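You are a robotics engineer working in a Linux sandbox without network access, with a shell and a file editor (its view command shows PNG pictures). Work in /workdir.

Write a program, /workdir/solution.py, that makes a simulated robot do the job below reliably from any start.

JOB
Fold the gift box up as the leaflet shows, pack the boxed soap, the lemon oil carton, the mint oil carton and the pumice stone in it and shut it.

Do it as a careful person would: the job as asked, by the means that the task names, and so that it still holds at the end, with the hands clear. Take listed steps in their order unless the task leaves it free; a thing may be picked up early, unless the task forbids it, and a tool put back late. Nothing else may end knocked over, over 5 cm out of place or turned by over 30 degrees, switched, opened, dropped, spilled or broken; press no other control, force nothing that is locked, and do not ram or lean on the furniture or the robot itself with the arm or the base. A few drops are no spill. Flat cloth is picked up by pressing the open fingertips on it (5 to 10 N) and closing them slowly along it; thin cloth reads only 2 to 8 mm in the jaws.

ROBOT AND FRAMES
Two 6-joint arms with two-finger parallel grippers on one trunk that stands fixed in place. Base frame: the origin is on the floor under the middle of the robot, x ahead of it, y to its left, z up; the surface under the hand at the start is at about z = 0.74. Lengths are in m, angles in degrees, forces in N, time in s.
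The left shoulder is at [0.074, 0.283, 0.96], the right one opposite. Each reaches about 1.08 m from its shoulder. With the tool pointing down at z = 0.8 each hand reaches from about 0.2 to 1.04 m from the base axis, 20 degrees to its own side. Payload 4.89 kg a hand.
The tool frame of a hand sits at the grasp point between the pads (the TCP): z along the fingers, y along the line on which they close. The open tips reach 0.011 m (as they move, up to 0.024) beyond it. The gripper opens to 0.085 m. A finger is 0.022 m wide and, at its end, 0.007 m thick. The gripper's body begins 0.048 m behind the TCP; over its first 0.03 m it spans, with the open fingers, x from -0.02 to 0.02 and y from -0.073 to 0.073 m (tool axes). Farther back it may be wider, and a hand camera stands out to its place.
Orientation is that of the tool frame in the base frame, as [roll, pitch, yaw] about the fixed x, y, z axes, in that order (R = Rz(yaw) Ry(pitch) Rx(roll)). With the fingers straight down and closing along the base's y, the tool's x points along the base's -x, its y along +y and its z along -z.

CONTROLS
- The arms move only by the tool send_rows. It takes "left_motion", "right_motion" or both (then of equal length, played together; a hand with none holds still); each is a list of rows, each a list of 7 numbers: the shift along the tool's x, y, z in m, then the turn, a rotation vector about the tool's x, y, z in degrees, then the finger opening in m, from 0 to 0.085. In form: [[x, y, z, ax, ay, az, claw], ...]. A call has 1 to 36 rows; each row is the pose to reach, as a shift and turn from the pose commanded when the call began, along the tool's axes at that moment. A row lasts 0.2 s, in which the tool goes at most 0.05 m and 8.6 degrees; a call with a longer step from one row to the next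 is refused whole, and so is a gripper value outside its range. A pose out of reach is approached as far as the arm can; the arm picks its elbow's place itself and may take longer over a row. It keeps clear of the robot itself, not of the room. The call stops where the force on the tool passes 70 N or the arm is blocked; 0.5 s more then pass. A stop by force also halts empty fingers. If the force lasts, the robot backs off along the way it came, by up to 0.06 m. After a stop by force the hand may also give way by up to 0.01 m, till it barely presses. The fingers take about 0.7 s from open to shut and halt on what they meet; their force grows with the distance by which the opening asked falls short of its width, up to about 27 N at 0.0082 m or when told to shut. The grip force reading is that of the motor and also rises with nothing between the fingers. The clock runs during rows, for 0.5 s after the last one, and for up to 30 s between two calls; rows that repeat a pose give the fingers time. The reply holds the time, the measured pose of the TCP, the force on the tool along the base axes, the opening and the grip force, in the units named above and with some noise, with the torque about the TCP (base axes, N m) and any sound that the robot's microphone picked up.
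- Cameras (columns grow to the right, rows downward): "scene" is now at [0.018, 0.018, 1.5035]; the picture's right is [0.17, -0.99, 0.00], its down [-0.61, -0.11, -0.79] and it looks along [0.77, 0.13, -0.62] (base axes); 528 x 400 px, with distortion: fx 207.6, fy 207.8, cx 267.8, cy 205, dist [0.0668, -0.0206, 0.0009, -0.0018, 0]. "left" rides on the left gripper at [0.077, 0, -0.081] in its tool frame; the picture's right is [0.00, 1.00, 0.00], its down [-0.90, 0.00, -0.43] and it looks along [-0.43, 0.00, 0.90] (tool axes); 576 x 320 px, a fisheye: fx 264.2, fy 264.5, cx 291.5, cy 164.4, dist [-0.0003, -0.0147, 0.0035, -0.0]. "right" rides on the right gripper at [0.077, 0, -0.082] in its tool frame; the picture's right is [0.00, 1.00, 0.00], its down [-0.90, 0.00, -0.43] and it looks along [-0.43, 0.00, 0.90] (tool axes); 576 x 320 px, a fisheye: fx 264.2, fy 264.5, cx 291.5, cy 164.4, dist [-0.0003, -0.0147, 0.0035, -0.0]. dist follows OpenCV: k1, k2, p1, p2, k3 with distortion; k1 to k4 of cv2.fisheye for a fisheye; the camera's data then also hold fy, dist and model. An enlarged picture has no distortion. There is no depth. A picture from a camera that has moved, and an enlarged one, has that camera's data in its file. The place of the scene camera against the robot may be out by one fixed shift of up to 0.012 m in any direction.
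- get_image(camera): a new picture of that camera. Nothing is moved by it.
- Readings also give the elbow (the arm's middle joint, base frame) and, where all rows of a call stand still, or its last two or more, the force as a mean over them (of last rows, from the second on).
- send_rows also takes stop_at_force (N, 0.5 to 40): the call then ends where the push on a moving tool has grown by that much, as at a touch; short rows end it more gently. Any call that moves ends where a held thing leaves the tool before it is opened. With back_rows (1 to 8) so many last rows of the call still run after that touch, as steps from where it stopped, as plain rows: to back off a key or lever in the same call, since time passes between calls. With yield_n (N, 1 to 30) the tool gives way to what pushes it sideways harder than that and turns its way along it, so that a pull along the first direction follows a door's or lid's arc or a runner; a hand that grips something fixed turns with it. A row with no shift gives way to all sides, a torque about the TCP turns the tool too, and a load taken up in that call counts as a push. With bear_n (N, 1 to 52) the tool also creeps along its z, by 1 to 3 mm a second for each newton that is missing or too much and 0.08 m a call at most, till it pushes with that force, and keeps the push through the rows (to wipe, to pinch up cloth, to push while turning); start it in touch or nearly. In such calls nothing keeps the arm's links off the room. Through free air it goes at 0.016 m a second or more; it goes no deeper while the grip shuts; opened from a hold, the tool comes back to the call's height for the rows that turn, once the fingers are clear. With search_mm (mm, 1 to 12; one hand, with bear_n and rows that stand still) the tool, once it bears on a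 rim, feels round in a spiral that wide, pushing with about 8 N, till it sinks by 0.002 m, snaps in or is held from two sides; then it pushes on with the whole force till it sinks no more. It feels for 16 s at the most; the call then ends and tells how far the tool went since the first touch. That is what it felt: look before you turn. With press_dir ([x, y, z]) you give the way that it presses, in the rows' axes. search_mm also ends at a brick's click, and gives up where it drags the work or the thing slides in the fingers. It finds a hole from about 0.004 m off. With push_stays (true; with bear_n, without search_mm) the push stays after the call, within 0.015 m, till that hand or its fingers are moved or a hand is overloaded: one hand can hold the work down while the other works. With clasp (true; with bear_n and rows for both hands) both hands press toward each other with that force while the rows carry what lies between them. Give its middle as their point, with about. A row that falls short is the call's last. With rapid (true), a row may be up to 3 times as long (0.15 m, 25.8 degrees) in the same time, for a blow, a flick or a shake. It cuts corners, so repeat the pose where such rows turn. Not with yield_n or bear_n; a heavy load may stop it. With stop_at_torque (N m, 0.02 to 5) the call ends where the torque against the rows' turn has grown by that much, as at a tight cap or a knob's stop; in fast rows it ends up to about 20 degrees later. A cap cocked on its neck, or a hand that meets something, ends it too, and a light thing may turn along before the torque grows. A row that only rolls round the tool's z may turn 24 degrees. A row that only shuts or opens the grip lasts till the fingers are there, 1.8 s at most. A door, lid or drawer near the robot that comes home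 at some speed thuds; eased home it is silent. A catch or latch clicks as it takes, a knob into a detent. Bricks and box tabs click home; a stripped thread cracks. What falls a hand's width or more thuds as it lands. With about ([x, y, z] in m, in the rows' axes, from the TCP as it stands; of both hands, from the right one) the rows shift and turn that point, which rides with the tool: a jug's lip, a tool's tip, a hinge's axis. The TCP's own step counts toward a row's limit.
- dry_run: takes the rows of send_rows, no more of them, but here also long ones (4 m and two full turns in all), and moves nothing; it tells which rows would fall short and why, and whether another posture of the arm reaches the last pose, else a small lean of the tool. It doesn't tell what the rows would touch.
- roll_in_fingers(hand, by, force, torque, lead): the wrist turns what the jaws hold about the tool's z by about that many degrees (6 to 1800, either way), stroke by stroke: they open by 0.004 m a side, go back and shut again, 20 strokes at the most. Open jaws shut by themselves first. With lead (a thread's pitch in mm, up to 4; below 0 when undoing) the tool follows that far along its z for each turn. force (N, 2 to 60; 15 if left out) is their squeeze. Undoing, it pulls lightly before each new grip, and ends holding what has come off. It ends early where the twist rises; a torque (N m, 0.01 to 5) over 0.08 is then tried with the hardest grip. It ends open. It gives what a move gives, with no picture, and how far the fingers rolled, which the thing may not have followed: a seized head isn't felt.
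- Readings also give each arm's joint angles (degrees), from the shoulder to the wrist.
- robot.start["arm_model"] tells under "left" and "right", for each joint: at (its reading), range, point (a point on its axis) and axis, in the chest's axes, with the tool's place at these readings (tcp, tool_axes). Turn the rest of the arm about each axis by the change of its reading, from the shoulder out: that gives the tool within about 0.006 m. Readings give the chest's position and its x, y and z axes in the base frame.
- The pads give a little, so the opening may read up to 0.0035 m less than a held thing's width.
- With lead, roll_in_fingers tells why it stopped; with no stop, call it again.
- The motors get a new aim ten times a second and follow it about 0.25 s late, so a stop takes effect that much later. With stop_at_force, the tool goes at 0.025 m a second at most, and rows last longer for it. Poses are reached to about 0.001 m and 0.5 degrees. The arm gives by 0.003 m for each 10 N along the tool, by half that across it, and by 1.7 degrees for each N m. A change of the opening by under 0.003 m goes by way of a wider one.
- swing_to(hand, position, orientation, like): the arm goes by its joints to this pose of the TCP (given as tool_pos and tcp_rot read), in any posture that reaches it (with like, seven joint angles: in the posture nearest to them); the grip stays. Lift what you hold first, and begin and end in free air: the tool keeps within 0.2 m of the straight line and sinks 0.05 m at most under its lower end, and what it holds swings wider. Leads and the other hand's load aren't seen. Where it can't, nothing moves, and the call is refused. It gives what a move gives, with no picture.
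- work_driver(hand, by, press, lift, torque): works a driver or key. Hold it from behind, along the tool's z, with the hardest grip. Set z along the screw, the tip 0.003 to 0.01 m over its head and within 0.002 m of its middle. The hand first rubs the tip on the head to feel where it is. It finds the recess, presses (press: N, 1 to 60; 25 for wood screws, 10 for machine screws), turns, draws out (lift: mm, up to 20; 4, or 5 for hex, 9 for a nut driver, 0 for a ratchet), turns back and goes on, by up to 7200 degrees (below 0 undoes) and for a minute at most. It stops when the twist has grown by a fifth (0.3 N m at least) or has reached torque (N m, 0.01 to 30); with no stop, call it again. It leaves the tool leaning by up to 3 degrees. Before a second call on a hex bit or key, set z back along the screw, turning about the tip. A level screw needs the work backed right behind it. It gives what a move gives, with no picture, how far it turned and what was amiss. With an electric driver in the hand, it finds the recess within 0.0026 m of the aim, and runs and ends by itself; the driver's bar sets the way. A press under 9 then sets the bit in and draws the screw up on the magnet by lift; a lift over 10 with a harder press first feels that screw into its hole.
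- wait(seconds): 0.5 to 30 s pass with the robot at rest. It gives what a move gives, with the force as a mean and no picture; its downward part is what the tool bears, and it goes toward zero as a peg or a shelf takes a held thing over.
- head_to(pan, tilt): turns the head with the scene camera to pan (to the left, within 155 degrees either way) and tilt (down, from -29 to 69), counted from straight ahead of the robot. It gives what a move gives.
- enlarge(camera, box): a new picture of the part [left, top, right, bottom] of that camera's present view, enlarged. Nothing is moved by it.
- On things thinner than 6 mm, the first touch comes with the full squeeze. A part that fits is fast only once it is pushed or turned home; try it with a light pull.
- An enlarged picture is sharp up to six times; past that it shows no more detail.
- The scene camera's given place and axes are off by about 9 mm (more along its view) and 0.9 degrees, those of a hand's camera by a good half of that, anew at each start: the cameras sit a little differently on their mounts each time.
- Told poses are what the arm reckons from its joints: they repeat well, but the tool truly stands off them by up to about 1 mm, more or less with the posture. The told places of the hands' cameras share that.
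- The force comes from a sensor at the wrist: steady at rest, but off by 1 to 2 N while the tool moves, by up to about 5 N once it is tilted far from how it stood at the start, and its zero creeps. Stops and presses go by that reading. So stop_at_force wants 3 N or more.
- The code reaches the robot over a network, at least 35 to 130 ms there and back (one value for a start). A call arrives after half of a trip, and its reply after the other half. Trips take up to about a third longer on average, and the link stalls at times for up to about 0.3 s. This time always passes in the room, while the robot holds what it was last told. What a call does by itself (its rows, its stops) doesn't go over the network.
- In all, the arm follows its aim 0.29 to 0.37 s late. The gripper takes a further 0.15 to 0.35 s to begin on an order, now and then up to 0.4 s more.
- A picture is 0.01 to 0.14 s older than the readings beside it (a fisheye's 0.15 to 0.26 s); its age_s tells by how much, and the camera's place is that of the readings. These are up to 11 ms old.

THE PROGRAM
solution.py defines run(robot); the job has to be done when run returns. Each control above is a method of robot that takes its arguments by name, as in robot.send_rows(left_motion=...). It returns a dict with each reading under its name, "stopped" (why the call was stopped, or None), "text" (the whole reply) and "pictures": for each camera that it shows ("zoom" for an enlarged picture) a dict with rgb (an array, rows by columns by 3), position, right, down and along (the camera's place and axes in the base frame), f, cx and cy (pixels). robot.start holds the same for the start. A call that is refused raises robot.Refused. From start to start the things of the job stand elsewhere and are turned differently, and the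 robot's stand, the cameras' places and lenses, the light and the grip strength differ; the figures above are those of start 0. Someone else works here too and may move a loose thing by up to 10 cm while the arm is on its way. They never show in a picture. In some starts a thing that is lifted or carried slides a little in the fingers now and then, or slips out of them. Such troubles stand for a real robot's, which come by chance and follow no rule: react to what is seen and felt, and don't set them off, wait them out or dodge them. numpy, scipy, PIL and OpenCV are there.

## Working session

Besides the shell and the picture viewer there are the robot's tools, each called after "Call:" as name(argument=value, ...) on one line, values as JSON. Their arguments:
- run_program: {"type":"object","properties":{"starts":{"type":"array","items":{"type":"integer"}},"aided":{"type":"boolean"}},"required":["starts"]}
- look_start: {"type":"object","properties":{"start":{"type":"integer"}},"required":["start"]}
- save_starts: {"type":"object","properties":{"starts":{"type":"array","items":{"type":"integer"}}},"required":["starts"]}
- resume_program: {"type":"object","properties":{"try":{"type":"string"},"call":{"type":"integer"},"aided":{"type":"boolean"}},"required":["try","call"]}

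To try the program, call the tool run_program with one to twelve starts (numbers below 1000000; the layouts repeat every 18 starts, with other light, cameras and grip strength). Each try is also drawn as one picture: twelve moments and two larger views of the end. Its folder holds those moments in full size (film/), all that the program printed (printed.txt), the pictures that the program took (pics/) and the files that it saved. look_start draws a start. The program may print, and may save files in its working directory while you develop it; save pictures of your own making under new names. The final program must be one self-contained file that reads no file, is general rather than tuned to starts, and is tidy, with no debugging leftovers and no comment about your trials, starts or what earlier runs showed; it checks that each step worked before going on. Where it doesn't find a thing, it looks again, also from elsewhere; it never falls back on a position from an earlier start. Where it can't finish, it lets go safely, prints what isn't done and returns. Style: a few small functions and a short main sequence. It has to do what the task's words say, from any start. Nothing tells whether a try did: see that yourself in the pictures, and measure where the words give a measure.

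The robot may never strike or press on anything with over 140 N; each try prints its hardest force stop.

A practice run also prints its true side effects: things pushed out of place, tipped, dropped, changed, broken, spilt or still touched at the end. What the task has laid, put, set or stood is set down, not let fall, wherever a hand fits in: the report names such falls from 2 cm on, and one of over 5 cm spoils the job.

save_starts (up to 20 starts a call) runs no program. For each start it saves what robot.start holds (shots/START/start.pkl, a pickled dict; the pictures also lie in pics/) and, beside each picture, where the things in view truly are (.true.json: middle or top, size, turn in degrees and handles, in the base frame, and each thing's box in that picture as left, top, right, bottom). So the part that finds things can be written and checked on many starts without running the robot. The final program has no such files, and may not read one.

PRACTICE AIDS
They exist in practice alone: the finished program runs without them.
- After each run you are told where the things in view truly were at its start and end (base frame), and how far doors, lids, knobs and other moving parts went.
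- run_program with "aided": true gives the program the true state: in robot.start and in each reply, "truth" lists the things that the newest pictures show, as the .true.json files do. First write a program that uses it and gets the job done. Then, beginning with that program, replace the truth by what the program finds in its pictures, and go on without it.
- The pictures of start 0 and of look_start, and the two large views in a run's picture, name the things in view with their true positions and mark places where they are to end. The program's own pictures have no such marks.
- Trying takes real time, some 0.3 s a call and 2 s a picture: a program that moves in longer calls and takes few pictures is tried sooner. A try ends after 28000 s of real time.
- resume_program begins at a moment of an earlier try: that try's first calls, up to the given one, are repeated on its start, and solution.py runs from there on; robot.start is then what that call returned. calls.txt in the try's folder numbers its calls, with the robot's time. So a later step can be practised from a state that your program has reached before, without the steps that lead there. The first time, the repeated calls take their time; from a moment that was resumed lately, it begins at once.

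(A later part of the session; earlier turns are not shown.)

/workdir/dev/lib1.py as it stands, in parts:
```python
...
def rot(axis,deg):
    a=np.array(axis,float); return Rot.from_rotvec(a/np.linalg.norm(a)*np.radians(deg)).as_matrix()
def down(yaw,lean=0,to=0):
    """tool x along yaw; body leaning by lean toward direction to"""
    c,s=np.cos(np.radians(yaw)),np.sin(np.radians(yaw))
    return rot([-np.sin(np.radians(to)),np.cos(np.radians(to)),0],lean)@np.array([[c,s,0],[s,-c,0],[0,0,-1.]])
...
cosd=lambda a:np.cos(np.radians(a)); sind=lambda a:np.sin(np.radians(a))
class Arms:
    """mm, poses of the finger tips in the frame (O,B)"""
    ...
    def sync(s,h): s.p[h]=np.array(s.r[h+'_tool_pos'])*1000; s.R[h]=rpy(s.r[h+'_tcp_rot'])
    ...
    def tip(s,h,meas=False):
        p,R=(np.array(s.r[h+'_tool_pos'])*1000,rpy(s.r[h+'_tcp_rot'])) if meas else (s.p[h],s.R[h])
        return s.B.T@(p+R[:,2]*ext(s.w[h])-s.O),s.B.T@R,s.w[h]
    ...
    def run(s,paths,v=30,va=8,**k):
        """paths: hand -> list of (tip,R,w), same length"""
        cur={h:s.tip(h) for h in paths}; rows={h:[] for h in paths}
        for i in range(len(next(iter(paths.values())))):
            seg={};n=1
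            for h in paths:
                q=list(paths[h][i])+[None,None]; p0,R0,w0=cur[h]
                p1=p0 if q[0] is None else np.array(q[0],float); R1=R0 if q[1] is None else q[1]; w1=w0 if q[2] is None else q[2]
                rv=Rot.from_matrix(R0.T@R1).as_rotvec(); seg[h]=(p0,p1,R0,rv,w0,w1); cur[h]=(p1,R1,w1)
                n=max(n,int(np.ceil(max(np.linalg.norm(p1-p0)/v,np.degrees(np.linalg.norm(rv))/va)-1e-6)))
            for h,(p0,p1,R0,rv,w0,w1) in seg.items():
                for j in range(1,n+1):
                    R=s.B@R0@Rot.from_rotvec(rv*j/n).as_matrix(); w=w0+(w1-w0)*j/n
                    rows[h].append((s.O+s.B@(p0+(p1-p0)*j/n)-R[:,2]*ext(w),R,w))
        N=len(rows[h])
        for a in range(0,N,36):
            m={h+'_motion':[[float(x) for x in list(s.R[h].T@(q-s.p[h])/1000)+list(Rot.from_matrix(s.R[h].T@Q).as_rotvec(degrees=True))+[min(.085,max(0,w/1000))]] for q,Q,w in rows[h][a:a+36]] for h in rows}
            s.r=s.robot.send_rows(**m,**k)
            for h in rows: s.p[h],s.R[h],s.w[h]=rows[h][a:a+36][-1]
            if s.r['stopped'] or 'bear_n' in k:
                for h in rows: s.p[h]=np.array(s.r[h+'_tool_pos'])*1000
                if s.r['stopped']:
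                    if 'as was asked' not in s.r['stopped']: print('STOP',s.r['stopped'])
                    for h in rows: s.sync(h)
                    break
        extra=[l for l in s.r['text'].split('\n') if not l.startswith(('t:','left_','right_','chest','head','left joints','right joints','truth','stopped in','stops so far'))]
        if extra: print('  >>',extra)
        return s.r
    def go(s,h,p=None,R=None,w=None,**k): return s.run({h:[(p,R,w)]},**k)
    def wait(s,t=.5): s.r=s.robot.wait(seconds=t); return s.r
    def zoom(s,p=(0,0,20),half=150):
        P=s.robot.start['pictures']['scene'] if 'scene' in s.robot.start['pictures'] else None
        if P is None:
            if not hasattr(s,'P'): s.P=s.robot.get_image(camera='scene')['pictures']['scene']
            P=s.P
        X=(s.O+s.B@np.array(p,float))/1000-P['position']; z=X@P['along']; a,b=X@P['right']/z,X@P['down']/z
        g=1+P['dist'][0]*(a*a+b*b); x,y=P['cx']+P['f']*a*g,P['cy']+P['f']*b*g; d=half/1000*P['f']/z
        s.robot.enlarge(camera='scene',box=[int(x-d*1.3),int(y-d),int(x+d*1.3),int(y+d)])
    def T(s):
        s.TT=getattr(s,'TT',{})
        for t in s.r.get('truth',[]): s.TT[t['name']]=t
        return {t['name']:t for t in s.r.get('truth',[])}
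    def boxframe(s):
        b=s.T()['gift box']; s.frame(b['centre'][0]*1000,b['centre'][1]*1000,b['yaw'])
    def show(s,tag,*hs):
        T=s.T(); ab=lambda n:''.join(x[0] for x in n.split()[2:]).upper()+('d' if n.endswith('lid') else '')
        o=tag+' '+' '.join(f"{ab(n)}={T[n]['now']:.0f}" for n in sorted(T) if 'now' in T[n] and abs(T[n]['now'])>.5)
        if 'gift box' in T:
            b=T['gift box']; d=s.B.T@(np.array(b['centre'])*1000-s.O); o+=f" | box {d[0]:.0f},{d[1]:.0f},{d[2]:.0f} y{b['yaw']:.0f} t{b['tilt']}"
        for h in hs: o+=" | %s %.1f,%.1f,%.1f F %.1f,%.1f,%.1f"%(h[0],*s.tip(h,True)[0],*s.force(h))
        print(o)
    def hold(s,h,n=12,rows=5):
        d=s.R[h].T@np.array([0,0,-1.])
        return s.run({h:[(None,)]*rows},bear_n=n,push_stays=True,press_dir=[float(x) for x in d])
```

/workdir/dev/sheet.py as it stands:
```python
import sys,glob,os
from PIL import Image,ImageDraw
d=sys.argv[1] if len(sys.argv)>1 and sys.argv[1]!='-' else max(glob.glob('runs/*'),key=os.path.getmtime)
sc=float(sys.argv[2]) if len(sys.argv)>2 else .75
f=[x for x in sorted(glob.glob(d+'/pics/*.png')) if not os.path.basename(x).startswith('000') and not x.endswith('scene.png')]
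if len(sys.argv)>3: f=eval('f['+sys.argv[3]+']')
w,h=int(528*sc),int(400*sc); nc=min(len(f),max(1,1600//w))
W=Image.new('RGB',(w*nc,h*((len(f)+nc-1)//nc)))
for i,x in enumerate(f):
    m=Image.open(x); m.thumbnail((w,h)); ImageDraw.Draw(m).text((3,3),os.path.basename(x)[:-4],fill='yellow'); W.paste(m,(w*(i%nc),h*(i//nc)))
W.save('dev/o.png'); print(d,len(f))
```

Call:
resume_program(try="018_start13", call=57, aided=true)

```text
start 13: the program ran to its end; ended at 144 s after 7 calls; force stops 0; side effects: bath box is still touched; bath box right side is still touched; bath box right back ear is still touched; picture: runs/020_start13/film.png
truly, at the start (base frame, m): gift box middle [0.739, 0.205, 0.741], turned -79.0 degrees; boxed soap middle [0.951, -0.003, 0.762], turned -88.0 degrees; gift box inside top [0.74, 0.205, 0.743], turned -79.0 degrees; lemon oil carton middle [0.837, 0.001, 0.764], turned -8.0 degrees; mint oil carton middle [0.833, -0.094, 0.764], turned 3.0 degrees; pumice stone middle [0.948, -0.113, 0.76], turned -12.0 degrees; gift box inner wall middle [0.599, 0.178, 0.741], turned to -0.0 degrees (shut 90.0, open 0.0); gift box wall top middle [0.623, 0.183, 0.741], turned to -0.0 degrees (shut 90.0, open 0.0); gift box left front ear middle [0.624, 0.298, 0.741], turned to -0.0 degrees (shut 90.0, open 0.0); goods board middle [0.89, -0.051, 0.744], turned -92.0 degrees; gift box front wall middle [0.647, 0.187, 0.741], turned to -0.0 degrees (shut 90.0, open 0.0); gift box right front ear middle [0.666, 0.076, 0.741], turned to -0.0 degrees (shut 90.0, open 0.0); gift box right side middle [0.76, 0.094, 0.741], turned to 0.0 degrees (shut 90.0, open 0.0); gift box left side middle [0.717, 0.316, 0.741], turned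 to 0.0 degrees (shut 90.0, open 0.0); gift box right back ear middle [0.851, 0.111, 0.741], turned to 0.0 degrees (shut 90.0, open 0.0)
truly, at the end (base frame, m): gift box middle [0.71, 0.212, 0.741], turned -87.0 degrees; boxed soap middle [0.951, -0.003, 0.762], turned -88.0 degrees; gift box inside top [0.711, 0.212, 0.743], turned -87.0 degrees; lemon oil carton middle [0.837, 0.001, 0.764], turned -8.0 degrees; mint oil carton middle [0.833, -0.094, 0.764], turned 3.0 degrees; pumice stone middle [0.948, -0.113, 0.76], turned -12.0 degrees; gift box right back ear middle [0.759, 0.12, 0.763], turned to 169.6 degrees (shut 90.0, open 0.0); gift box right side middle [0.716, 0.114, 0.762], turned to 70.0 degrees (shut 90.0, open 0.0); gift box left side middle [0.704, 0.313, 0.761], turned to 65.2 degrees (shut 90.0, open 0.0); gift box left front ear middle [0.639, 0.284, 0.772], turned to 94.1 degrees (shut 90.0, open 0.0); gift box left back ear middle [0.771, 0.294, 0.771], turned to 95.5 degrees (shut 90.0, open 0.0); gift box right front ear middle [0.649, 0.135, 0.771], turned to 95.4 degrees (shut 90.0, open 0.0); gift box front wall middle [0.617, 0.207, 0.742], turned to 0.0 degrees (shut 90.0, open 0.0); gift box back wall middle [0.803, 0.218, 0.741], turned to 0.1 degrees (shut 90.0, open 0.0); gift box wall top middle [0.592, 0.205, 0.742], turned to -0.0 degrees (shut 90.0, open 0.0); gift box inner wall middle [0.567, 0.204, 0.742], turned to -0.0 degrees (shut 90.0, open 0.0)
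truly, parts that move: gift box inner wall turns from 90 (shut) to 0 (open) degrees: -0 at the start, -0 to -0 on the way, -0 at the end; gift box wall top turns from 90 (shut) to 0 (open) degrees: -0 at the start, -0 to -0 on the way, -0 at the end; gift box left front ear turns from 90 (shut) to 0 (open) degrees: -0 at the start, -0 to 94.1 on the way, 94.1 at the end; gift box front wall turns from 90 (shut) to 0 (open) degrees: -0 at the start, -0 to -0 on the way, 0 at the end; gift box right front ear turns from 90 (shut) to 0 (open) degrees: -0 at the start, -0 to 95.4 on the way, 95.4 at the end; gift box right side turns from 90 (shut) to 0 (open) degrees: 0 at the start, 0 to 70 on the way, 70 at the end; gift box left side turns from 90 (shut) to 0 (open) degrees: 0 at the start, 0 to 65.2 on the way, 65.2 at the end; gift box right back ear turns from 90 (shut) to 0 (open) degrees: 0 at the start, 0 to 169.6 on the way, 169.6 at the end
s LBE=96 LFE=94 LS=65 RBE=149 RFE=95 RS=61 | box 0,0,1 y-87 t0 | l -35.0,-2.2,6.7 F -1.6,-0.8,22.0 | r 89.6,36.1,10.7 F 0.4,0.5,-0.4
[27.9, 64.8, 0.0, 44.9, 112.3, 84.6, 24.8] [-6.7, 39.8, 0.0, 99.3, 137.5, 64.8, -94.2]
36 LBE=96 LFE=94 LS=65 RBE=155 RFE=95 RS=62 | box 0,0,1 y-87 t0 | l -35.0,-2.2,6.7 F -1.5,-0.9,22.0 | r 90.9,35.6,10.2 F 0.9,0.2,-1.7
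[27.9, 64.8, 0.0, 44.9, 112.1, 85.1, 24.8]
30 LBE=96 LFE=94 LS=65 RBE=160 RFE=95 RS=68 | box 0,0,1 y-87 t0 | l -34.9,-2.1,6.7 F -1.6,-0.5,22.0 | r 91.6,36.3,9.5 F 0.6,-0.7,-0.8
[27.8, 64.8, 0.0, 45.0, 112.2, 85.0, 24.6]
25 LBE=96 LFE=94 LS=65 RBE=164 RFE=95 RS=68 | box 0,0,1 y-87 t0 | l -34.9,-2.1,6.7 F -1.3,-0.2,22.2 | r 91.9,35.9,7.7 F 0.5,-1.0,-0.8
[27.8, 64.7, 0.0, 45.3, 112.5, 85.0, 24.6]
20 LBE=96 LFE=94 LS=65 RBE=170 RFE=95 RS=70 | box 0,0,1 y-87 t0 | l -34.9,-2.1,6.7 F -1.6,-0.3,22.2 | r 93.1,36.1,6.2 F 0.2,-1.1,0.0
[27.7, 64.6, 0.0, 45.6, 112.8, 85.0, 24.5]
```

```bash
cd /workdir; python3 dev/sheet.py runs/020_start13 1.3
```

```text
runs/020_start13 2
```

View /workdir/dev/o.png

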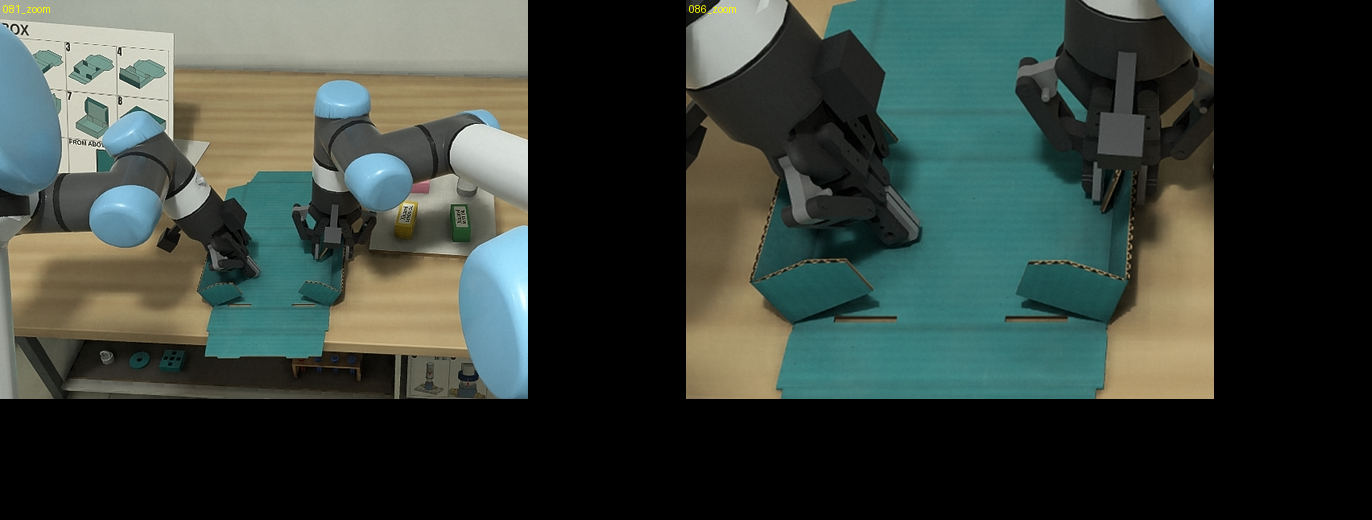

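```bash
cd /workdir; python3 - <<'E'
s=open('dev/lib1.py').read()
s=s.replace("""            if s.r['stopped'] or 'bear_n' in k:""","""            if 'out of reach' in s.r['text']:
                for h in rows: s.sync(h)
            if s.r['stopped'] or 'bear_n' in k:""")
s=s.replace("not l.startswith(('t:',","not l.startswith(('stops so','t:',")
open('dev/lib1.py','w').write(s)
E
cat dev/lib1.py > solution.py; cat >> solution.py <<'E'
def run(robot):
    A=Arms(robot); A.boxframe(); A.w[L]=40; A.w[Rr]=0; A.show('s',L,Rr)
    def corner(v,z,lean=30,w=40):
        R=down(-90,lean,-90)
        return (np.array([0,v,z])-R@np.array([-11,0,0]),R,w)
    for th in (25,35,45,55,65,75,85,95):
        A.run({L:[corner(-71.6+3+38*sind(th),44+38*cosd(th)+1,30-th/5)]},v=4); A.show(str(th),L)
        if th in (45,75,95): A.zoom((0,-50,30),110)
E
```

```text
(no output)
```

Call:
resume_program(try="018_start13", call=77, aided=true)

```text
start 13: the program ran to its end; ended at 181 s after 12 calls; force stops 1, the hardest at 70 N; side effects: bath box is still touched; bath box inner is still touched; picture: runs/021_start13/film.png
truly, at the start (base frame, m): gift box middle [0.739, 0.205, 0.741], turned -79.0 degrees; boxed soap middle [0.951, -0.003, 0.762], turned -88.0 degrees; gift box inside top [0.74, 0.205, 0.743], turned -79.0 degrees; lemon oil carton middle [0.837, 0.001, 0.764], turned -8.0 degrees; mint oil carton middle [0.833, -0.094, 0.764], turned 3.0 degrees; pumice stone middle [0.948, -0.113, 0.76], turned -12.0 degrees; gift box inner wall middle [0.599, 0.178, 0.741], turned to -0.0 degrees (shut 90.0, open 0.0); gift box wall top middle [0.623, 0.183, 0.741], turned to -0.0 degrees (shut 90.0, open 0.0); gift box left front ear middle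 [0.624, 0.298, 0.741], turned to -0.0 degrees (shut 90.0, open 0.0); goods board middle [0.89, -0.051, 0.744], turned -92.0 degrees; gift box front wall middle [0.647, 0.187, 0.741], turned to -0.0 degrees (shut 90.0, open 0.0); gift box right front ear middle [0.666, 0.076, 0.741], turned to -0.0 degrees (shut 90.0, open 0.0); gift box right side middle [0.76, 0.094, 0.741], turned to 0.0 degrees (shut 90.0, open 0.0); gift box left side middle [0.717, 0.316, 0.741], turned to 0.0 degrees (shut 90.0, open 0.0); gift box right back ear middle [0.851, 0.111, 0.741], turned to 0.0 degrees (shut 90.0, open 0.0)
truly, at the end (base frame, m): gift box middle [0.715, 0.209, 0.741], turned -88.0 degrees; boxed soap middle [0.951, -0.003, 0.762], turned -88.0 degrees; gift box inside top [0.716, 0.209, 0.743], turned -88.0 degrees; mint oil carton middle [0.833, -0.094, 0.764], turned 3.0 degrees; gift box inner wall middle [0.676, 0.208, 0.801], turned to -31.2 degrees (shut 90.0, open 0.0); gift box wall top middle [0.673, 0.207, 0.777], turned to -4.0 degrees (shut 90.0, open 0.0); gift box front wall middle [0.657, 0.207, 0.758], turned to 129.8 degrees (shut 90.0, open 0.0); gift box right back ear middle [0.784, 0.116, 0.774], turned to 95.6 degrees (shut 90.0, open 0.0); gift box back wall middle [0.808, 0.212, 0.741], turned to 0.2 degrees (shut 90.0, open 0.0); gift box right side middle [0.718, 0.1, 0.754], turned to 34.4 degrees (shut 90.0, open 0.0); gift box right front ear middle [0.674, 0.105, 0.764], turned to 152.2 degrees (shut 90.0, open 0.0); gift box left front ear middle [0.667, 0.309, 0.764], turned to 152.2 degrees (shut 90.0, open 0.0); gift box left back ear middle [0.777, 0.307, 0.774], turned to 95.4 degrees (shut 90.0, open 0.0); gift box left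 side middle [0.711, 0.318, 0.754], turned to 34.4 degrees (shut 90.0, open 0.0); gift box lid middle [0.896, 0.215, 0.742], turned to -0.1 degrees (shut 90.0, open 0.0); gift box right lid wing middle [0.902, 0.112, 0.742], turned to 0.1 degrees (shut 90.0, open 0.0)
truly, parts that move: gift box inner wall turns from 90 (shut) to 0 (open) degrees: -0 at the start, -31.2 to 10 on the way, -31.2 at the end; gift box wall top turns from 90 (shut) to 0 (open) degrees: -0 at the start, -4.7 to 11.3 on the way, -4 at the end; gift box left front ear turns from 90 (shut) to 0 (open) degrees: -0 at the start, -0 to 161.1 on the way, 152.2 at the end; gift box front wall turns from 90 (shut) to 0 (open) degrees: -0 at the start, -0 to 129.8 on the way, 129.8 at the end; gift box right front ear turns from 90 (shut) to 0 (open) degrees: -0 at the start, -0 to 161.5 on the way, 152.2 at the end; gift box right side turns from 90 (shut) to 0 (open) degrees: 0 at the start, 0 to 87.4 on the way, 34.4 at the end; gift box left side turns from 90 (shut) to 0 (open) degrees: 0 at the start, 0 to 65.2 on the way, 34.4 at the end; gift box right back ear turns from 90 (shut) to 0 (open) degrees: 0 at the start, 0 to 172 on the way, 95.6 at the end
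s FW=96 IW=4 LBE=95 LFE=105 LS=65 RBE=96 RFE=107 RS=67 WT=6 | box 0,0,1 y-87 t0 | l -1.8,-70.9,62.8 F -0.3,-2.5,-0.7 | r 17.3,25.7,7.8 F 4.1,0.1,21.8
25 FW=99 IW=6 LBE=95 LFE=113 LS=65 RBE=96 RFE=116 RS=67 WT=7 | box 0,0,1 y-87 t0 | l -0.5,-63.2,75.2 F 0.1,-1.5,-0.6
35 FW=101 IW=8 LBE=95 LFE=122 LS=64 RBE=96 RFE=125 RS=66 WT=10 | box 0,0,1 y-87 t0 | l -0.4,-56.9,73.6 F -1.2,-1.4,2.5
45 FW=105 IW=6 LBE=95 LFE=135 LS=63 RBE=96 RFE=138 RS=65 WT=9 | box 0,0,1 y-87 t0 | l -0.2,-54.0,72.7 F -1.6,-8.2,11.0
55 FW=109 IW=1 LBE=95 LFE=148 LS=62 RBE=96 RFE=151 RS=63 WT=6 | box 0,0,1 y-87 t0 | l 0.2,-52.3,72.6 F -0.7,-18.6,20.6
65 FW=115 IW=-6 LBE=95 LFE=156 LS=56 RBE=96 RFE=156 RS=56 WT=1 | box 0,1,1 y-87 t0 | l 0.5,-50.1,71.7 F -1.4,-25.1,31.5
75 FW=120 IW=-13 LBE=95 LFE=161 LS=51 RBE=96 RFE=162 RS=50 WT=-2 | box 0,1,1 y-87 t0 | l 1.2,-49.8,67.2 F -0.1,-31.4,35.6
85 FW=126 IW=-22 LBE=95 LFE=160 LS=43 RBE=96 RFE=160 RS=43 WT=-5 | box 0,2,1 y-88 t0 | l 0.7,-49.2,56.3 F 0.9,-29.0,24.7
95 FW=129 IW=-30 LBE=95 LFE=153 LS=35 RBE=96 RFE=153 RS=35 WT=-4 | box 0,3,1 y-88 t0 | l 0.6,-48.1,47.3 F -0.1,-25.2,19.0
```

```bash
cd /workdir; head -24 runs/018_start13/calls.txt | tr '\n' ';'; head -8 runs/018_start13/printed.txt; cat dev/lib1.py > solution.py; cat >> solution.py <<'E'
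def run(robot):
    A=Arms(robot); A.boxframe(); A.w[L]=40; A.w[Rr]=0; A.show('s',L,Rr)
    def pose(a,r=34,lean=25):
        R=down(180,lean,180)
        return (np.array([-91.5-r*cosd(a)-1.5*sind(a),0,1.4+r*sind(a)-1.5*cosd(a)])-R@np.array([-11,0,0]),R,40)
    def cyc(top,t,tag):
        A.run({L:[pose(a) for a in list(range(70,top,10))+[top]]}); A.show(tag+' top',L)
        if t: A.wait(t); A.show(' held',L)
        A.run({L:[pose(a) for a in list(range(top,50,-10))]}); A.show(' rel')
    A.run({L:[pose(a) for a in list(range(130,50,-10))]}); A.show(' rel')
    A.wait(20); A.show('waited')
    cyc(135,0,'2nd'); cyc(135,0,'3rd'); cyc(135,30,'hold'); A.wait(20); A.show('waited')
    cyc(150,0,'150'); cyc(160,0,'160'); cyc(170,0,'170'); A.zoom((-60,0,20),120)
E
```

```text
1 3.7 s send_rows;2 5.5 s send_rows;3 8.2 s send_rows;4 9.5 s send_rows;5 13.2 s send_rows;6 14.8 s send_rows;7 16.5 s send_rows;8 18.2 s send_rows;9 19.5 s send_rows;10 20.4 s send_rows;11 22.7 s send_rows;12 25.4 s send_rows;13 28.5 s send_rows;14 31.4 s send_rows;15 34.4 s send_rows;16 38.0 s send_rows;17 41.7 s send_rows;18 44.0 s send_rows;19 46.5 s send_rows;20 48.8 s send_rows;21 51.0 s send_rows;22 52.5 s send_rows;23 55.2 s send_rows;24 57.6 s send_rows;edge  | box -1,0,1 y-87 t0 | l -147.4,-0.1,0.3 F -1.8,1.1,0.6
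over LS=12 | box 0,0,1 y-87 t0 | l -146.2,0.6,4.9 F -10.5,1.4,-1.4
60 LS=60 | box 0,1,1 y-87 t0 | l -119.7,0.2,24.3 F -4.0,2.4,-0.6
135 LBE=-4 LFE=-5 LS=137 | box 0,1,1 y-87 t0 | l -77.0,0.1,20.3 F -7.3,-1.0,4.4
rel LBE=-1 LFE=-1 LS=69 | box 0,1,1 y-87 t0 | l -151.6,1.0,49.7 F -0.3,0.3,-0.3
 p1 LBE=-1 LFE=76 LS=78 | box 0,1,1 y-87 t0 | l -61.5,-91.3,14.5 F -1.0,0.1,-0.2
 (62, 90, 15, 0, 46) 45.9 LBE=-1 LFE=80 LS=69 | box 0,1,1 y-87 t0 | l -85.2,-88.8,14.9 F -0.2,-0.2,0.3
 (62, 60, 15, 0, 46) 45.9 LBE=-1 LFE=122 LS=68 | box 0,1,1 y-87 t0 | l -84.8,-59.4,14.5 F -0.9,-1.0,-1.6
```

Call:
resume_program(try="018_start13", call=14, aided=true)

```text
start 13: the program ran to its end; ended at 137 s after 18 calls; force stops 0; side effects: bath box is still touched; bath box left side is still touched; picture: runs/022_start13/film.png
truly, at the start (base frame, m): gift box middle [0.739, 0.205, 0.741], turned -79.0 degrees; boxed soap middle [0.951, -0.003, 0.762], turned -88.0 degrees; gift box inside top [0.74, 0.205, 0.743], turned -79.0 degrees; lemon oil carton middle [0.837, 0.001, 0.764], turned -8.0 degrees; mint oil carton middle [0.833, -0.094, 0.764], turned 3.0 degrees; pumice stone middle [0.948, -0.113, 0.76], turned -12.0 degrees; gift box inner wall middle [0.599, 0.178, 0.741], turned to -0.0 degrees (shut 90.0, open 0.0); gift box wall top middle [0.623, 0.183, 0.741], turned to -0.0 degrees (shut 90.0, open 0.0); gift box left front ear middle [0.624, 0.298, 0.741], turned to -0.0 degrees (shut 90.0, open 0.0); goods board middle [0.89, -0.051, 0.744], turned -92.0 degrees; gift box front wall middle [0.647, 0.187, 0.741], turned to -0.0 degrees (shut 90.0, open 0.0); gift box right front ear middle [0.666, 0.076, 0.741], turned to -0.0 degrees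 (shut 90.0, open 0.0); gift box right side middle [0.76, 0.094, 0.741], turned to 0.0 degrees (shut 90.0, open 0.0); gift box left side middle [0.717, 0.316, 0.741], turned to 0.0 degrees (shut 90.0, open 0.0); gift box right back ear middle [0.851, 0.111, 0.741], turned to 0.0 degrees (shut 90.0, open 0.0)
truly, at the end (base frame, m): gift box middle [0.708, 0.211, 0.741], turned -87.0 degrees; boxed soap middle [0.951, -0.003, 0.762], turned -88.0 degrees; gift box inside top [0.709, 0.211, 0.743], turned -87.0 degrees; mint oil carton middle [0.833, -0.094, 0.764], turned 3.0 degrees; gift box left side middle [0.703, 0.288, 0.758], turned to 129.2 degrees (shut 90.0, open 0.0); gift box right side middle [0.714, 0.098, 0.742], turned to 0.1 degrees (shut 90.0, open 0.0); gift box left back ear middle [0.792, 0.303, 0.766], turned to -30.5 degrees (shut 90.0, open 0.0); gift box left front ear middle [0.611, 0.294, 0.767], turned to -30.5 degrees (shut 90.0, open 0.0); gift box front wall middle [0.614, 0.205, 0.742], turned to 0.0 degrees (shut 90.0, open 0.0); gift box back wall middle [0.801, 0.216, 0.741], turned to 0.1 degrees (shut 90.0, open 0.0); gift box right back ear middle [0.807, 0.104, 0.742], turned to 0.1 degrees (shut 90.0, open 0.0); gift box right front ear middle [0.619, 0.092, 0.742], turned to 0.0 degrees (shut 90.0, open 0.0); gift box wall top middle [0.59, 0.204, 0.742], turned to -0.0 degrees (shut 90.0, open 0.0); gift box inner wall middle [0.565, 0.202, 0.742], turned to -0.0 degrees (shut 90.0, open 0.0); gift box lid middle [0.889, 0.221, 0.742], turned to -0.1 degrees (shut 90.0, open 0.0); gift box left lid wing middle [0.885, 0.325, 0.742], turned to 0.0 degrees (shut 90.0, open 0.0)
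truly, parts that move: gift box inner wall turns from 90 (shut) to 0 (open) degrees: -0 at the start, -0 to -0 on the way, -0 at the end; gift box wall top turns from 90 (shut) to 0 (open) degrees: -0 at the start, -0 to -0 on the way, -0 at the end; gift box left front ear turns from 90 (shut) to 0 (open) degrees: -0 at the start, -60.2 to -0 on the way, -30.5 at the end; gift box front wall turns from 90 (shut) to 0 (open) degrees: -0 at the start, -0 to 0.1 on the way, 0 at the end; gift box right front ear turns from 90 (shut) to 0 (open) degrees: -0 at the start, -0 to -0 on the way, 0 at the end; gift box right side turns from 90 (shut) to 0 (open) degrees: 0 at the start, 0 to 0.1 on the way, 0.1 at the end; gift box left side turns from 90 (shut) to 0 (open) degrees: 0 at the start, 0 to 155.8 on the way, 129.2 at the end; gift box right back ear turns from 90 (shut) to 0 (open) degrees: 0 at the start, 0 to 0.1 on the way, 0.1 at the end
s LBE=-4 LFE=-5 LS=137 | box 0,0,1 y-87 t0 | l -77.1,-0.9,20.3 F -7.3,-1.0,4.4 | r 35.4,-0.2,7.8 F 5.7,-5.2,22.3
 rel LBE=-1 LFE=-1 LS=70 | box 0,0,1 y-87 t0
waited LBE=-1 LFE=-1 LS=70 | box 0,0,1 y-87 t0
2nd top LBE=-3 LFE=-3 LS=136 | box 0,0,1 y-87 t0 | l -77.9,0.3,21.3 F -7.2,0.7,1.9
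 rel LBE=-1 LFE=-1 LS=74 | box 0,0,1 y-87 t0
3rd top LBE=-3 LFE=-3 LS=136 | box 0,0,1 y-87 t0 | l -77.6,0.2,21.7 F -6.8,0.6,1.4
 rel LBE=-1 LFE=-1 LS=76 | box 0,0,1 y-87 t0
hold top LBE=-3 LFE=-3 LS=136 | box 0,0,1 y-87 t0 | l -77.9,0.3,21.3 F -6.6,0.1,1.6
 held LBE=-5 LFE=-5 LS=137 | box 0,0,1 y-87 t0 | l -77.4,0.4,21.2 F -5.1,0.7,2.2
 rel LBE=-1 LFE=-1 LS=81 | box 0,0,1 y-87 t0
waited LBE=-1 LFE=-1 LS=81 | box 0,0,1 y-87 t0
150 top LBE=-25 LFE=-25 LS=146 | box 0,0,1 y-87 t0 | l -73.4,0.8,17.1 F -10.4,-0.8,7.3
 rel LBE=-9 LFE=-9 LS=84 | box 0,0,1 y-87 t0
160 top LBE=-31 LFE=-31 LS=148 | box 0,0,1 y-87 t0 | l -72.9,0.6,15.1 F -16.1,-3.0,15.5
 rel LBE=-21 LFE=-21 LS=86 | box 0,1,1 y-87 t0
170 top LBE=-60 LFE=-60 LS=156 | box 0,1,1 y-87 t0 | l -70.3,0.6,11.6 F -12.1,-5.0,21.1
STOP stopped in row 8 (left hand): the held thing left the tool; the commanded pose is now the measured one
 rel LBE=-30 LFE=-30 LS=129 | box 0,1,1 y-87 t0
```

```bash
cd /workdir; python3 - <<'E'
s=open('solution.py').read()
i=s.index("    A.run({L:[pose(a) for a in list(range(130,50,-10))]})")
s=s[:i]+"""    A.wait(5); A.show('held5',L)
    A.run({L:[pose(a) for a in list(range(130,50,-10))]}); A.show(' rel')
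    cyc(136,10,'10'); cyc(136,30,'30')
    A.run({L:[pose(a) for a in list(range(70,136,10))+[136]]})
    for i in range(3): A.wait(30); A.show('held',L)
    A.run({L:[pose(a) for a in list(range(130,50,-10))]}); A.show(' rel')
    cyc(146,20,'146')
"""
open('solution.py','w').write(s)
E
```

```text
(no output)
```

Call:
resume_program(try="018_start13", call=14, aided=true)

```text
start 13: the program ran to its end; ended at 214 s after 16 calls; force stops 0; side effects: bath box is still touched; picture: runs/023_start13/film.png
truly, at the start (base frame, m): gift box middle [0.739, 0.205, 0.741], turned -79.0 degrees; boxed soap middle [0.951, -0.003, 0.762], turned -88.0 degrees; gift box inside top [0.74, 0.205, 0.743], turned -79.0 degrees; lemon oil carton middle [0.837, 0.001, 0.764], turned -8.0 degrees; mint oil carton middle [0.833, -0.094, 0.764], turned 3.0 degrees; pumice stone middle [0.948, -0.113, 0.76], turned -12.0 degrees; gift box inner wall middle [0.599, 0.178, 0.741], turned to -0.0 degrees (shut 90.0, open 0.0); gift box wall top middle [0.623, 0.183, 0.741], turned to -0.0 degrees (shut 90.0, open 0.0); gift box left front ear middle [0.624, 0.298, 0.741], turned to -0.0 degrees (shut 90.0, open 0.0); goods board middle [0.89, -0.051, 0.744], turned -92.0 degrees; gift box front wall middle [0.647, 0.187, 0.741], turned to -0.0 degrees (shut 90.0, open 0.0); gift box right front ear middle [0.666, 0.076, 0.741], turned to -0.0 degrees (shut 90.0, open 0.0); gift box right side middle [0.76, 0.094, 0.741], turned to 0.0 degrees (shut 90.0, open 0.0); gift box left side middle [0.717, 0.316, 0.741], turned to 0.0 degrees (shut 90.0, open 0.0); gift box right back ear middle [0.851, 0.111, 0.741], turned to 0.0 degrees (shut 90.0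, open 0.0)
truly, at the end (base frame, m): gift box middle [0.708, 0.21, 0.741], turned -86.0 degrees; gift box inside top [0.709, 0.21, 0.743], turned -86.0 degrees; lemon oil carton middle [0.837, 0.001, 0.764], turned -8.0 degrees; mint oil carton middle [0.833, -0.094, 0.764], turned 3.0 degrees; gift box left side middle [0.702, 0.303, 0.763], turned to 86.3 degrees (shut 90.0, open 0.0); gift box right side middle [0.715, 0.097, 0.742], turned to 0.1 degrees (shut 90.0, open 0.0); gift box left back ear middle [0.794, 0.313, 0.763], turned to -10.8 degrees (shut 90.0, open 0.0); gift box left front ear middle [0.607, 0.302, 0.763], turned to -10.8 degrees (shut 90.0, open 0.0); gift box back wall middle [0.801, 0.216, 0.741], turned to 0.1 degrees (shut 90.0, open 0.0); gift box front wall middle [0.614, 0.204, 0.742], turned to 0.0 degrees (shut 90.0, open 0.0); gift box right back ear middle [0.807, 0.103, 0.742], turned to 0.2 degrees (shut 90.0, open 0.0); gift box right front ear middle [0.619, 0.091, 0.742], turned to 0.0 degrees (shut 90.0, open 0.0); gift box wall top middle [0.59, 0.203, 0.742], turned to -0.0 degrees (shut 90.0, open 0.0); gift box inner wall middle [0.565, 0.201, 0.742], turned to -0.0 degrees (shut 90.0, open 0.0); gift box lid middle [0.889, 0.221, 0.742], turned to -0.1 degrees (shut 90.0, open 0.0); gift box left lid wing middle [0.885, 0.324, 0.742], turned to 0.0 degrees (shut 90.0, open 0.0)
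truly, parts that move: gift box inner wall turns from 90 (shut) to 0 (open) degrees: -0 at the start, -0 to -0 on the way, -0 at the end; gift box wall top turns from 90 (shut) to 0 (open) degrees: -0 at the start, -0 to -0 on the way, -0 at the end; gift box left front ear turns from 90 (shut) to 0 (open) degrees: -0 at the start, -24.2 to -0 on the way, -10.8 at the end; gift box front wall turns from 90 (shut) to 0 (open) degrees: -0 at the start, -0 to 0.1 on the way, 0 at the end; gift box right front ear turns from 90 (shut) to 0 (open) degrees: -0 at the start, -0 to -0 on the way, 0 at the end; gift box right side turns from 90 (shut) to 0 (open) degrees: 0 at the start, 0 to 0.1 on the way, 0.1 at the end; gift box left side turns from 90 (shut) to 0 (open) degrees: 0 at the start, 0 to 144.6 on the way, 86.3 at the end; gift box right back ear turns from 90 (shut) to 0 (open) degrees: 0 at the start, 0 to 0.2 on the way, 0.2 at the end
s LBE=-4 LFE=-5 LS=137 | box 0,0,1 y-87 t0 | l -77.1,-0.9,20.3 F -7.3,-1.0,4.4 | r 35.4,-0.2,7.8 F 5.7,-5.2,22.3
held5 LBE=-9 LFE=-9 LS=138 | box 0,0,1 y-87 t0 | l -76.6,-0.8,19.8 F -6.2,-0.9,3.9
 rel LBE=-1 LFE=-1 LS=80 | box 0,0,1 y-87 t0
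10 top LBE=-3 LFE=-3 LS=136 | box 0,0,1 y-87 t0 | l -77.5,0.1,21.1 F -6.7,0.7,2.6
 held LBE=-6 LFE=-6 LS=137 | box 0,0,1 y-87 t0 | l -77.0,0.2,20.8 F -6.5,0.7,1.7
 rel LBE=-1 LFE=-1 LS=81 | box 0,0,1 y-87 t0
30 top LBE=-4 LFE=-4 LS=137 | box 0,0,1 y-87 t0 | l -77.3,0.1,21.1 F -7.3,0.9,2.2
 held LBE=-6 LFE=-6 LS=137 | box 0,0,1 y-87 t0 | l -76.8,0.3,20.9 F -5.7,1.1,2.0
 rel LBE=-1 LFE=-1 LS=81 | box 0,0,1 y-87 t0
held LBE=-6 LFE=-6 LS=137 | box 1,-0,1 y-87 t0 | l -76.7,0.3,20.6 F -6.3,1.5,2.3
held LBE=-6 LFE=-6 LS=137 | box 1,-0,1 y-86 t0 | l -76.6,0.4,20.8 F -5.6,1.0,2.2
held LBE=-6 LFE=-6 LS=137 | box 1,-0,1 y-86 t0 | l -76.5,0.4,20.8 F -5.6,1.3,2.4
 rel LBE=-1 LFE=-1 LS=81 | box 1,-0,1 y-86 t0
146 top LBE=-19 LFE=-19 LS=143 | box 1,-0,1 y-86 t0 | l -74.1,0.4,17.9 F -9.9,0.0,5.8
 held LBE=-24 LFE=-24 LS=145 | box 1,1,1 y-86 t0 | l -73.5,0.3,17.5 F -8.0,0.0,4.9
 rel LBE=-11 LFE=-11 LS=86 | box 1,1,1 y-86 t0
```

```bash
cd /workdir; cat > dev/ops3.py <<'E'

Z=np.array([0,0,1.])
def lift(A,h,o,az,Lp):
    F=rot(Z,az); o=np.array(o,float)
    W=lambda p,R,w=40:(o+F@np.array(p,float),F@R,w)
    x0=Lp+11+9; R0=rot(Z,4)@down(0)
    A.run({h:[W((x0,0,90),R0),W((x0,0,.5),R0)]})
    z=.5
    A.run({h:[W((x0-16,0,z),R0)]},stop_at_force=3,v=1.5); A.show('edge',h)
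    e=(F.T@(A.tip(h)[0]-o))[0]-11-26*sind(4)
    def pose(x,zz,roll,yaw,lean,side):
        R=rot([0,1,0],lean)@rot(Z,yaw)@rot([1,0,0],roll)@down(0)
        return W(np.array([x,side*26,zz])-R@np.array([-11,-26*side,0]),R)
    drop=lambda t:Lp-np.sqrt(Lp**2-t*t)
    P=[pose(e-3.5,z,0,4,0,1)]*2+[pose(e-4-drop(t),z+t,np.degrees(t/52),4,0,1) for t in (2.5,5,7.5,10)]
    P+=[pose(e-4-drop(10)+k,z+10,11,y,0,1) for y,k in((2,0),(0,0),(-2,1),(-4,3))]
    A.run({h:P}); A.show('over',h)
    return W,e,z
def raise_flap(A,h,o,az,Lp,top,r=None):
    W,e,z=lift(A,h,o,az,Lp); r=r or Lp-9
    x0=e-Lp
    def pose(a,r,lean,k):
        R=rot([0,1,0],lean)@rot(Z,-4*k)@rot([1,0,0],11*k)@down(0)
        if a<=60: c=np.array([x0+r*cosd(a),-26,z+r*sind(a)])-R@np.array([-11,26,-9])
        else: c=np.array([r*cosd(a)+1.5*sind(a),-26,1.4+r*sind(a)-1.5*cosd(a)])-R@np.array([-11,26,0])
        return W(c,R)
    A.run({h:[pose(a,Lp-3.5+(a-16)/20,min(25,a-12),min(1,(60-a)/20)) for a in (16,20,24,28,32,36,40,45,50,55,60)]+[pose(a,r,25,0) for a in list(range(62,top,8))+[top]]}); A.wait(5); A.show('top',h)
    A.run({h:[pose(a,r,25,0) for a in (135,120,105,90,75)]+[W((35,0,70),down(0,25,0),0)]}); A.show('rel',h)
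def fold_ear(A,h,s,t,flip=0):
    az=90-90*s; yaw=-90+flip
    def pose(u,v,z,lean,w=0): return ((s*(u+w/2),t*v,z),down(yaw,lean,az),w)
    def arc(a,r=39):
        u=90-r*sind(a); return pose(u,68.2+r*cosd(a)+12.3,15,0,93.5-u)
    A.run({h:[pose(128,108,70,20),pose(125,108,12,20)]})
    A.run({h:[pose(*q) for q in [(100,108,12,20),(82,108,12,18),(66,100,12,10),(60,90,14,0)]]},v=6); A.show(' p1',h)
    A.run({h:[pose(51,90,15,0,43)]*3+[arc(a) for a in range(90,151,6)]},v=5); A.wait(4); A.show(' top',h)
    A.run({h:[arc(a) for a in (138,126,114,102,90,80)]+[pose(51,90,70,0,43)]},v=10); A.show('rel')
def fold_front(A,h):
    Lp=92
    W,e,z=lift(A,h,(0,-71.6,0),-90,Lp)
    x0=e-Lp
    def pose(a,r,lean,k):
        R=rot([0,1,0],lean)@rot(Z,-4*k)@rot([1,0,0],11*k)@down(0)
        return W(np.array([x0+r*cosd(a),-26,z+r*sind(a)])-R@np.array([-11,26,-9]),R)
    A.run({h:[pose(a,Lp-3.5-(a-6)/6,min(30,(a-6)*1.5),min(1,(40-a)/15)) for a in (8,10,13,16,19,22,26,30,35,40)]}); A.show('40',h)
    for a in (55,70,85,92):
        A.run({h:[pose(a,80,30,0)]},v=6); A.show(f'{a}',h)
    A.zoom((0,-60,30),120)
E
cat dev/lib1.py dev/ops3.py > solution.py; cat >> solution.py <<'E'
def run(robot):
    A=Arms(robot); A.boxframe()
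    A.run({L:[((0,40,60),down(-90),85),((0,40,6),)]})
    A.hold(L,8)
    p=A.tip(L)[0]; tgt=A.B.T@(np.array([685+40,205,740])-A.O); tgt[2]=p[2]
    A.run({L:[(tgt,down(-101))]},v=4,va=1.5,bear_n=8)
    A.go(L,A.tip(L)[0]+[0,0,80]); A.boxframe()
    for s,h,g in((-1,L,Rr),(1,Rr,L)):
        az=90+90*s; lean=30
        A.run({h:[((s*165,0,120),down(az+180),40)],g:[((-s*30,0,120),down(az,lean,az),0)]})
        A.go(g,(-s*30,0,12)); A.hold(g,22)
        raise_flap(A,h,(s*91.5,0,0),90-90*s,43.3,149)
        fold_ear(A,h,s,-1); fold_ear(A,h,s,1); A.zoom()
        A.run({h:[((s*100,0,120),)],g:[((-s*35,0,120),)]}); A.boxframe()
    A.run({L:[((0,-180,120),down(-90),40)],Rr:[((20,30,120),down(0,30,0),0)]})
    A.go(Rr,(20,30,12)); A.hold(Rr,22)
    fold_front(A,L)
E
```

```text
(no output)
```

Call:
run_program(starts=[13], aided=true)

```text
start 13: the program ran to its end; ended at 167 s after 58 calls; force stops 0; side effects: bath box is still touched; bath box inner is still touched; picture: runs/024_start13/film.png
truly, at the start (base frame, m): gift box middle [0.739, 0.205, 0.741], turned -79.0 degrees; boxed soap middle [0.951, -0.003, 0.762], turned -88.0 degrees; gift box inside top [0.74, 0.205, 0.743], turned -79.0 degrees; lemon oil carton middle [0.837, 0.001, 0.764], turned -8.0 degrees; mint oil carton middle [0.833, -0.094, 0.764], turned 3.0 degrees; pumice stone middle [0.948, -0.113, 0.76], turned -12.0 degrees; gift box inner wall middle [0.599, 0.178, 0.741], turned to -0.0 degrees (shut 90.0, open 0.0); gift box wall top middle [0.623, 0.183, 0.741], turned to -0.0 degrees (shut 90.0, open 0.0); gift box left front ear middle [0.624, 0.298, 0.741], turned to -0.0 degrees (shut 90.0, open 0.0); goods board middle [0.89, -0.051, 0.744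], turned -92.0 degrees; gift box front wall middle [0.647, 0.187, 0.741], turned to -0.0 degrees (shut 90.0, open 0.0); gift box right front ear middle [0.666, 0.076, 0.741], turned to -0.0 degrees (shut 90.0, open 0.0); gift box right side middle [0.76, 0.094, 0.741], turned to 0.0 degrees (shut 90.0, open 0.0); gift box left side middle [0.717, 0.316, 0.741], turned to 0.0 degrees (shut 90.0, open 0.0); gift box right back ear middle [0.851, 0.111, 0.741], turned to 0.0 degrees (shut 90.0, open 0.0)
truly, at the end (base frame, m): gift box middle [0.696, 0.204, 0.741], turned -86.0 degrees; boxed soap middle [0.951, -0.003, 0.762], turned -88.0 degrees; gift box inside top [0.698, 0.204, 0.743], turned -86.0 degrees; mint oil carton middle [0.833, -0.094, 0.764], turned 3.0 degrees; gift box inner wall middle [0.633, 0.199, 0.812], turned to 5.0 degrees (shut 90.0, open 0.0); gift box wall top middle [0.627, 0.199, 0.788], turned to 6.0 degrees (shut 90.0, open 0.0); gift box front wall middle [0.626, 0.199, 0.763], turned to 92.5 degrees (shut 90.0, open 0.0); gift box back wall middle [0.789, 0.21, 0.741], turned to 0.1 degrees (shut 90.0, open 0.0); gift box right side middle [0.704, 0.091, 0.742], turned to 0.2 degrees (shut 90.0, open 0.0); gift box right back ear middle [0.796, 0.097, 0.742], turned to 0.1 degrees (shut 90.0, open 0.0); gift box right front ear middle [0.609, 0.085, 0.742], turned to -0.0 degrees (shut 90.0, open 0.0); gift box left front ear middle [0.594, 0.31, 0.742], turned to -0.0 degrees (shut 90.0, open 0.0); gift box left side middle [0.689, 0.317, 0.742], turned to 0.2 degrees (shut 90.0, open 0.0); gift box lid middle [0.877, 0.216, 0.742], turned to -0.1 degrees (shut 90.0, open 0.0); gift box left back ear middle [0.781, 0.323, 0.742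], turned to 0.2 degrees (shut 90.0, open 0.0); gift box right lid wing middle [0.887, 0.113, 0.742], turned to 0.0 degrees (shut 90.0, open 0.0)
truly, parts that move: gift box inner wall turns from 90 (shut) to 0 (open) degrees: -0 at the start, -0.3 to 8.8 on the way, 5 at the end; gift box wall top turns from 90 (shut) to 0 (open) degrees: -0 at the start, -0.1 to 10.1 on the way, 6 at the end; gift box left front ear turns from 90 (shut) to 0 (open) degrees: -0 at the start, -0 to -0 on the way, -0 at the end; gift box front wall turns from 90 (shut) to 0 (open) degrees: -0 at the start, -0 to 92.5 on the way, 92.5 at the end; gift box right front ear turns from 90 (shut) to 0 (open) degrees: -0 at the start, -0 to -0 on the way, -0 at the end; gift box right side turns from 90 (shut) to 0 (open) degrees: 0 at the start, 0 to 0.2 on the way, 0.2 at the end; gift box left side turns from 90 (shut) to 0 (open) degrees: 0 at the start, 0 to 0.2 on the way, 0.2 at the end; gift box right back ear turns from 90 (shut) to 0 (open) degrees: 0 at the start, 0 to 0.1 on the way, 0.1 at the end
edge  | box 0,0,1 y-86 t0 | l -153.5,-2.1,-0.0 F -0.5,-1.1,5.1
over  | box 0,0,1 y-86 t0 | l -149.4,0.9,4.5 F -2.9,0.7,4.7
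top  | box 0,0,1 y-86 t0 | l -73.6,-0.0,13.2 F -0.5,0.2,0.4
rel  | box 0,0,1 y-86 t0 | l -127.1,0.5,66.6 F -0.3,0.2,-0.1
 p1  | box 0,1,1 y-86 t0 | l -60.2,-89.3,10.7 F -0.5,-0.2,0.1
 top  | box 0,1,1 y-86 t0 | l -82.1,-45.9,11.4 F 0.1,-0.2,0.1
rel  | box 0,1,1 y-86 t0
 p1  | box 0,1,1 y-86 t0 | l -60.7,90.6,11.0 F -0.8,0.5,-0.5
 top  | box 0,1,1 y-86 t0 | l -82.2,47.8,11.5 F 0.2,0.6,0.3
rel  | box 0,1,1 y-86 t0
edge  | box 0,0,1 y-86 t0 | r 155.4,-0.3,-0.1 F 0.3,-2.0,2.7
over  | box 0,0,1 y-86 t0 | r 149.3,-0.2,5.1 F 1.3,0.1,0.3
top  | box 0,0,1 y-86 t0 | r 72.6,-0.3,14.7 F 2.2,-0.3,-0.8
rel  | box 0,0,1 y-86 t0 | r 126.1,0.4,69.4 F 2.8,-0.3,-0.2
 p1  | box 0,0,1 y-86 t0 | r 59.6,-89.9,13.2 F 0.4,-0.5,-0.8
 top  | box 0,0,1 y-86 t0 | r 81.9,-46.3,14.1 F 0.3,-0.8,-0.7
rel  | box 0,0,1 y-86 t0
 p1  | box 0,0,1 y-86 t0 | r 60.4,89.8,12.9 F -0.1,-1.3,-0.7
 top  | box 0,0,1 y-86 t0 | r 81.4,47.3,13.8 F 0.4,-0.7,-1.2
rel  | box 0,0,1 y-86 t0
edge  | box 0,1,1 y-86 t0 | l 1.0,-174.4,-9.1 F -0.2,0.2,-0.2
over FW=7 IW=4 WT=4 | box -1,2,1 y-86 t0 | l -0.7,-171.0,4.6 F 0.2,-5.5,-0.2
40 FW=32 IW=9 WT=10 | box -1,2,1 y-86 t0 | l -0.0,-138.6,40.8 F -0.1,-2.1,-0.7
55 FW=49 IW=7 WT=8 | box -1,2,1 y-86 t0 | l -0.3,-121.3,53.0 F -0.1,-3.2,-0.3
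70 FW=67 IW=5 WT=7 | box -1,2,1 y-86 t0 | l 0.1,-102.5,62.5 F -1.1,-1.0,-1.7
85 FW=84 IW=5 WT=6 | box -1,2,1 y-86 t0 | l -0.0,-82.3,66.8 F -0.9,-1.6,-1.2
92 FW=92 IW=5 WT=6 | box -1,2,1 y-86 t0 | l -0.6,-72.0,68.1 F 0.3,-1.6,0.3
```

```bash
cd /workdir; d=$(ls -d runs/* | tail -1); head -16 $d/printed.txt; python3 dev/sheet.py $d 1
```

```text
edge  | box 0,0,1 y-86 t0 | l -153.5,-2.1,-0.0 F -0.5,-1.1,5.1
over  | box 0,0,1 y-86 t0 | l -149.4,0.9,4.5 F -2.9,0.7,4.7
top  | box 0,0,1 y-86 t0 | l -73.6,-0.0,13.2 F -0.5,0.2,0.4
rel  | box 0,0,1 y-86 t0 | l -127.1,0.5,66.6 F -0.3,0.2,-0.1
 p1  | box 0,1,1 y-86 t0 | l -60.2,-89.3,10.7 F -0.5,-0.2,0.1
 top  | box 0,1,1 y-86 t0 | l -82.1,-45.9,11.4 F 0.1,-0.2,0.1
rel  | box 0,1,1 y-86 t0
 p1  | box 0,1,1 y-86 t0 | l -60.7,90.6,11.0 F -0.8,0.5,-0.5
 top  | box 0,1,1 y-86 t0 | l -82.2,47.8,11.5 F 0.2,0.6,0.3
rel  | box 0,1,1 y-86 t0
edge  | box 0,0,1 y-86 t0 | r 155.4,-0.3,-0.1 F 0.3,-2.0,2.7
over  | box 0,0,1 y-86 t0 | r 149.3,-0.2,5.1 F 1.3,0.1,0.3
top  | box 0,0,1 y-86 t0 | r 72.6,-0.3,14.7 F 2.2,-0.3,-0.8
rel  | box 0,0,1 y-86 t0 | r 126.1,0.4,69.4 F 2.8,-0.3,-0.2
 p1  | box 0,0,1 y-86 t0 | r 59.6,-89.9,13.2 F 0.4,-0.5,-0.8
 top  | box 0,0,1 y-86 t0 | r 81.9,-46.3,14.1 F 0.3,-0.8,-0.7
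runs/024_start13 3
```

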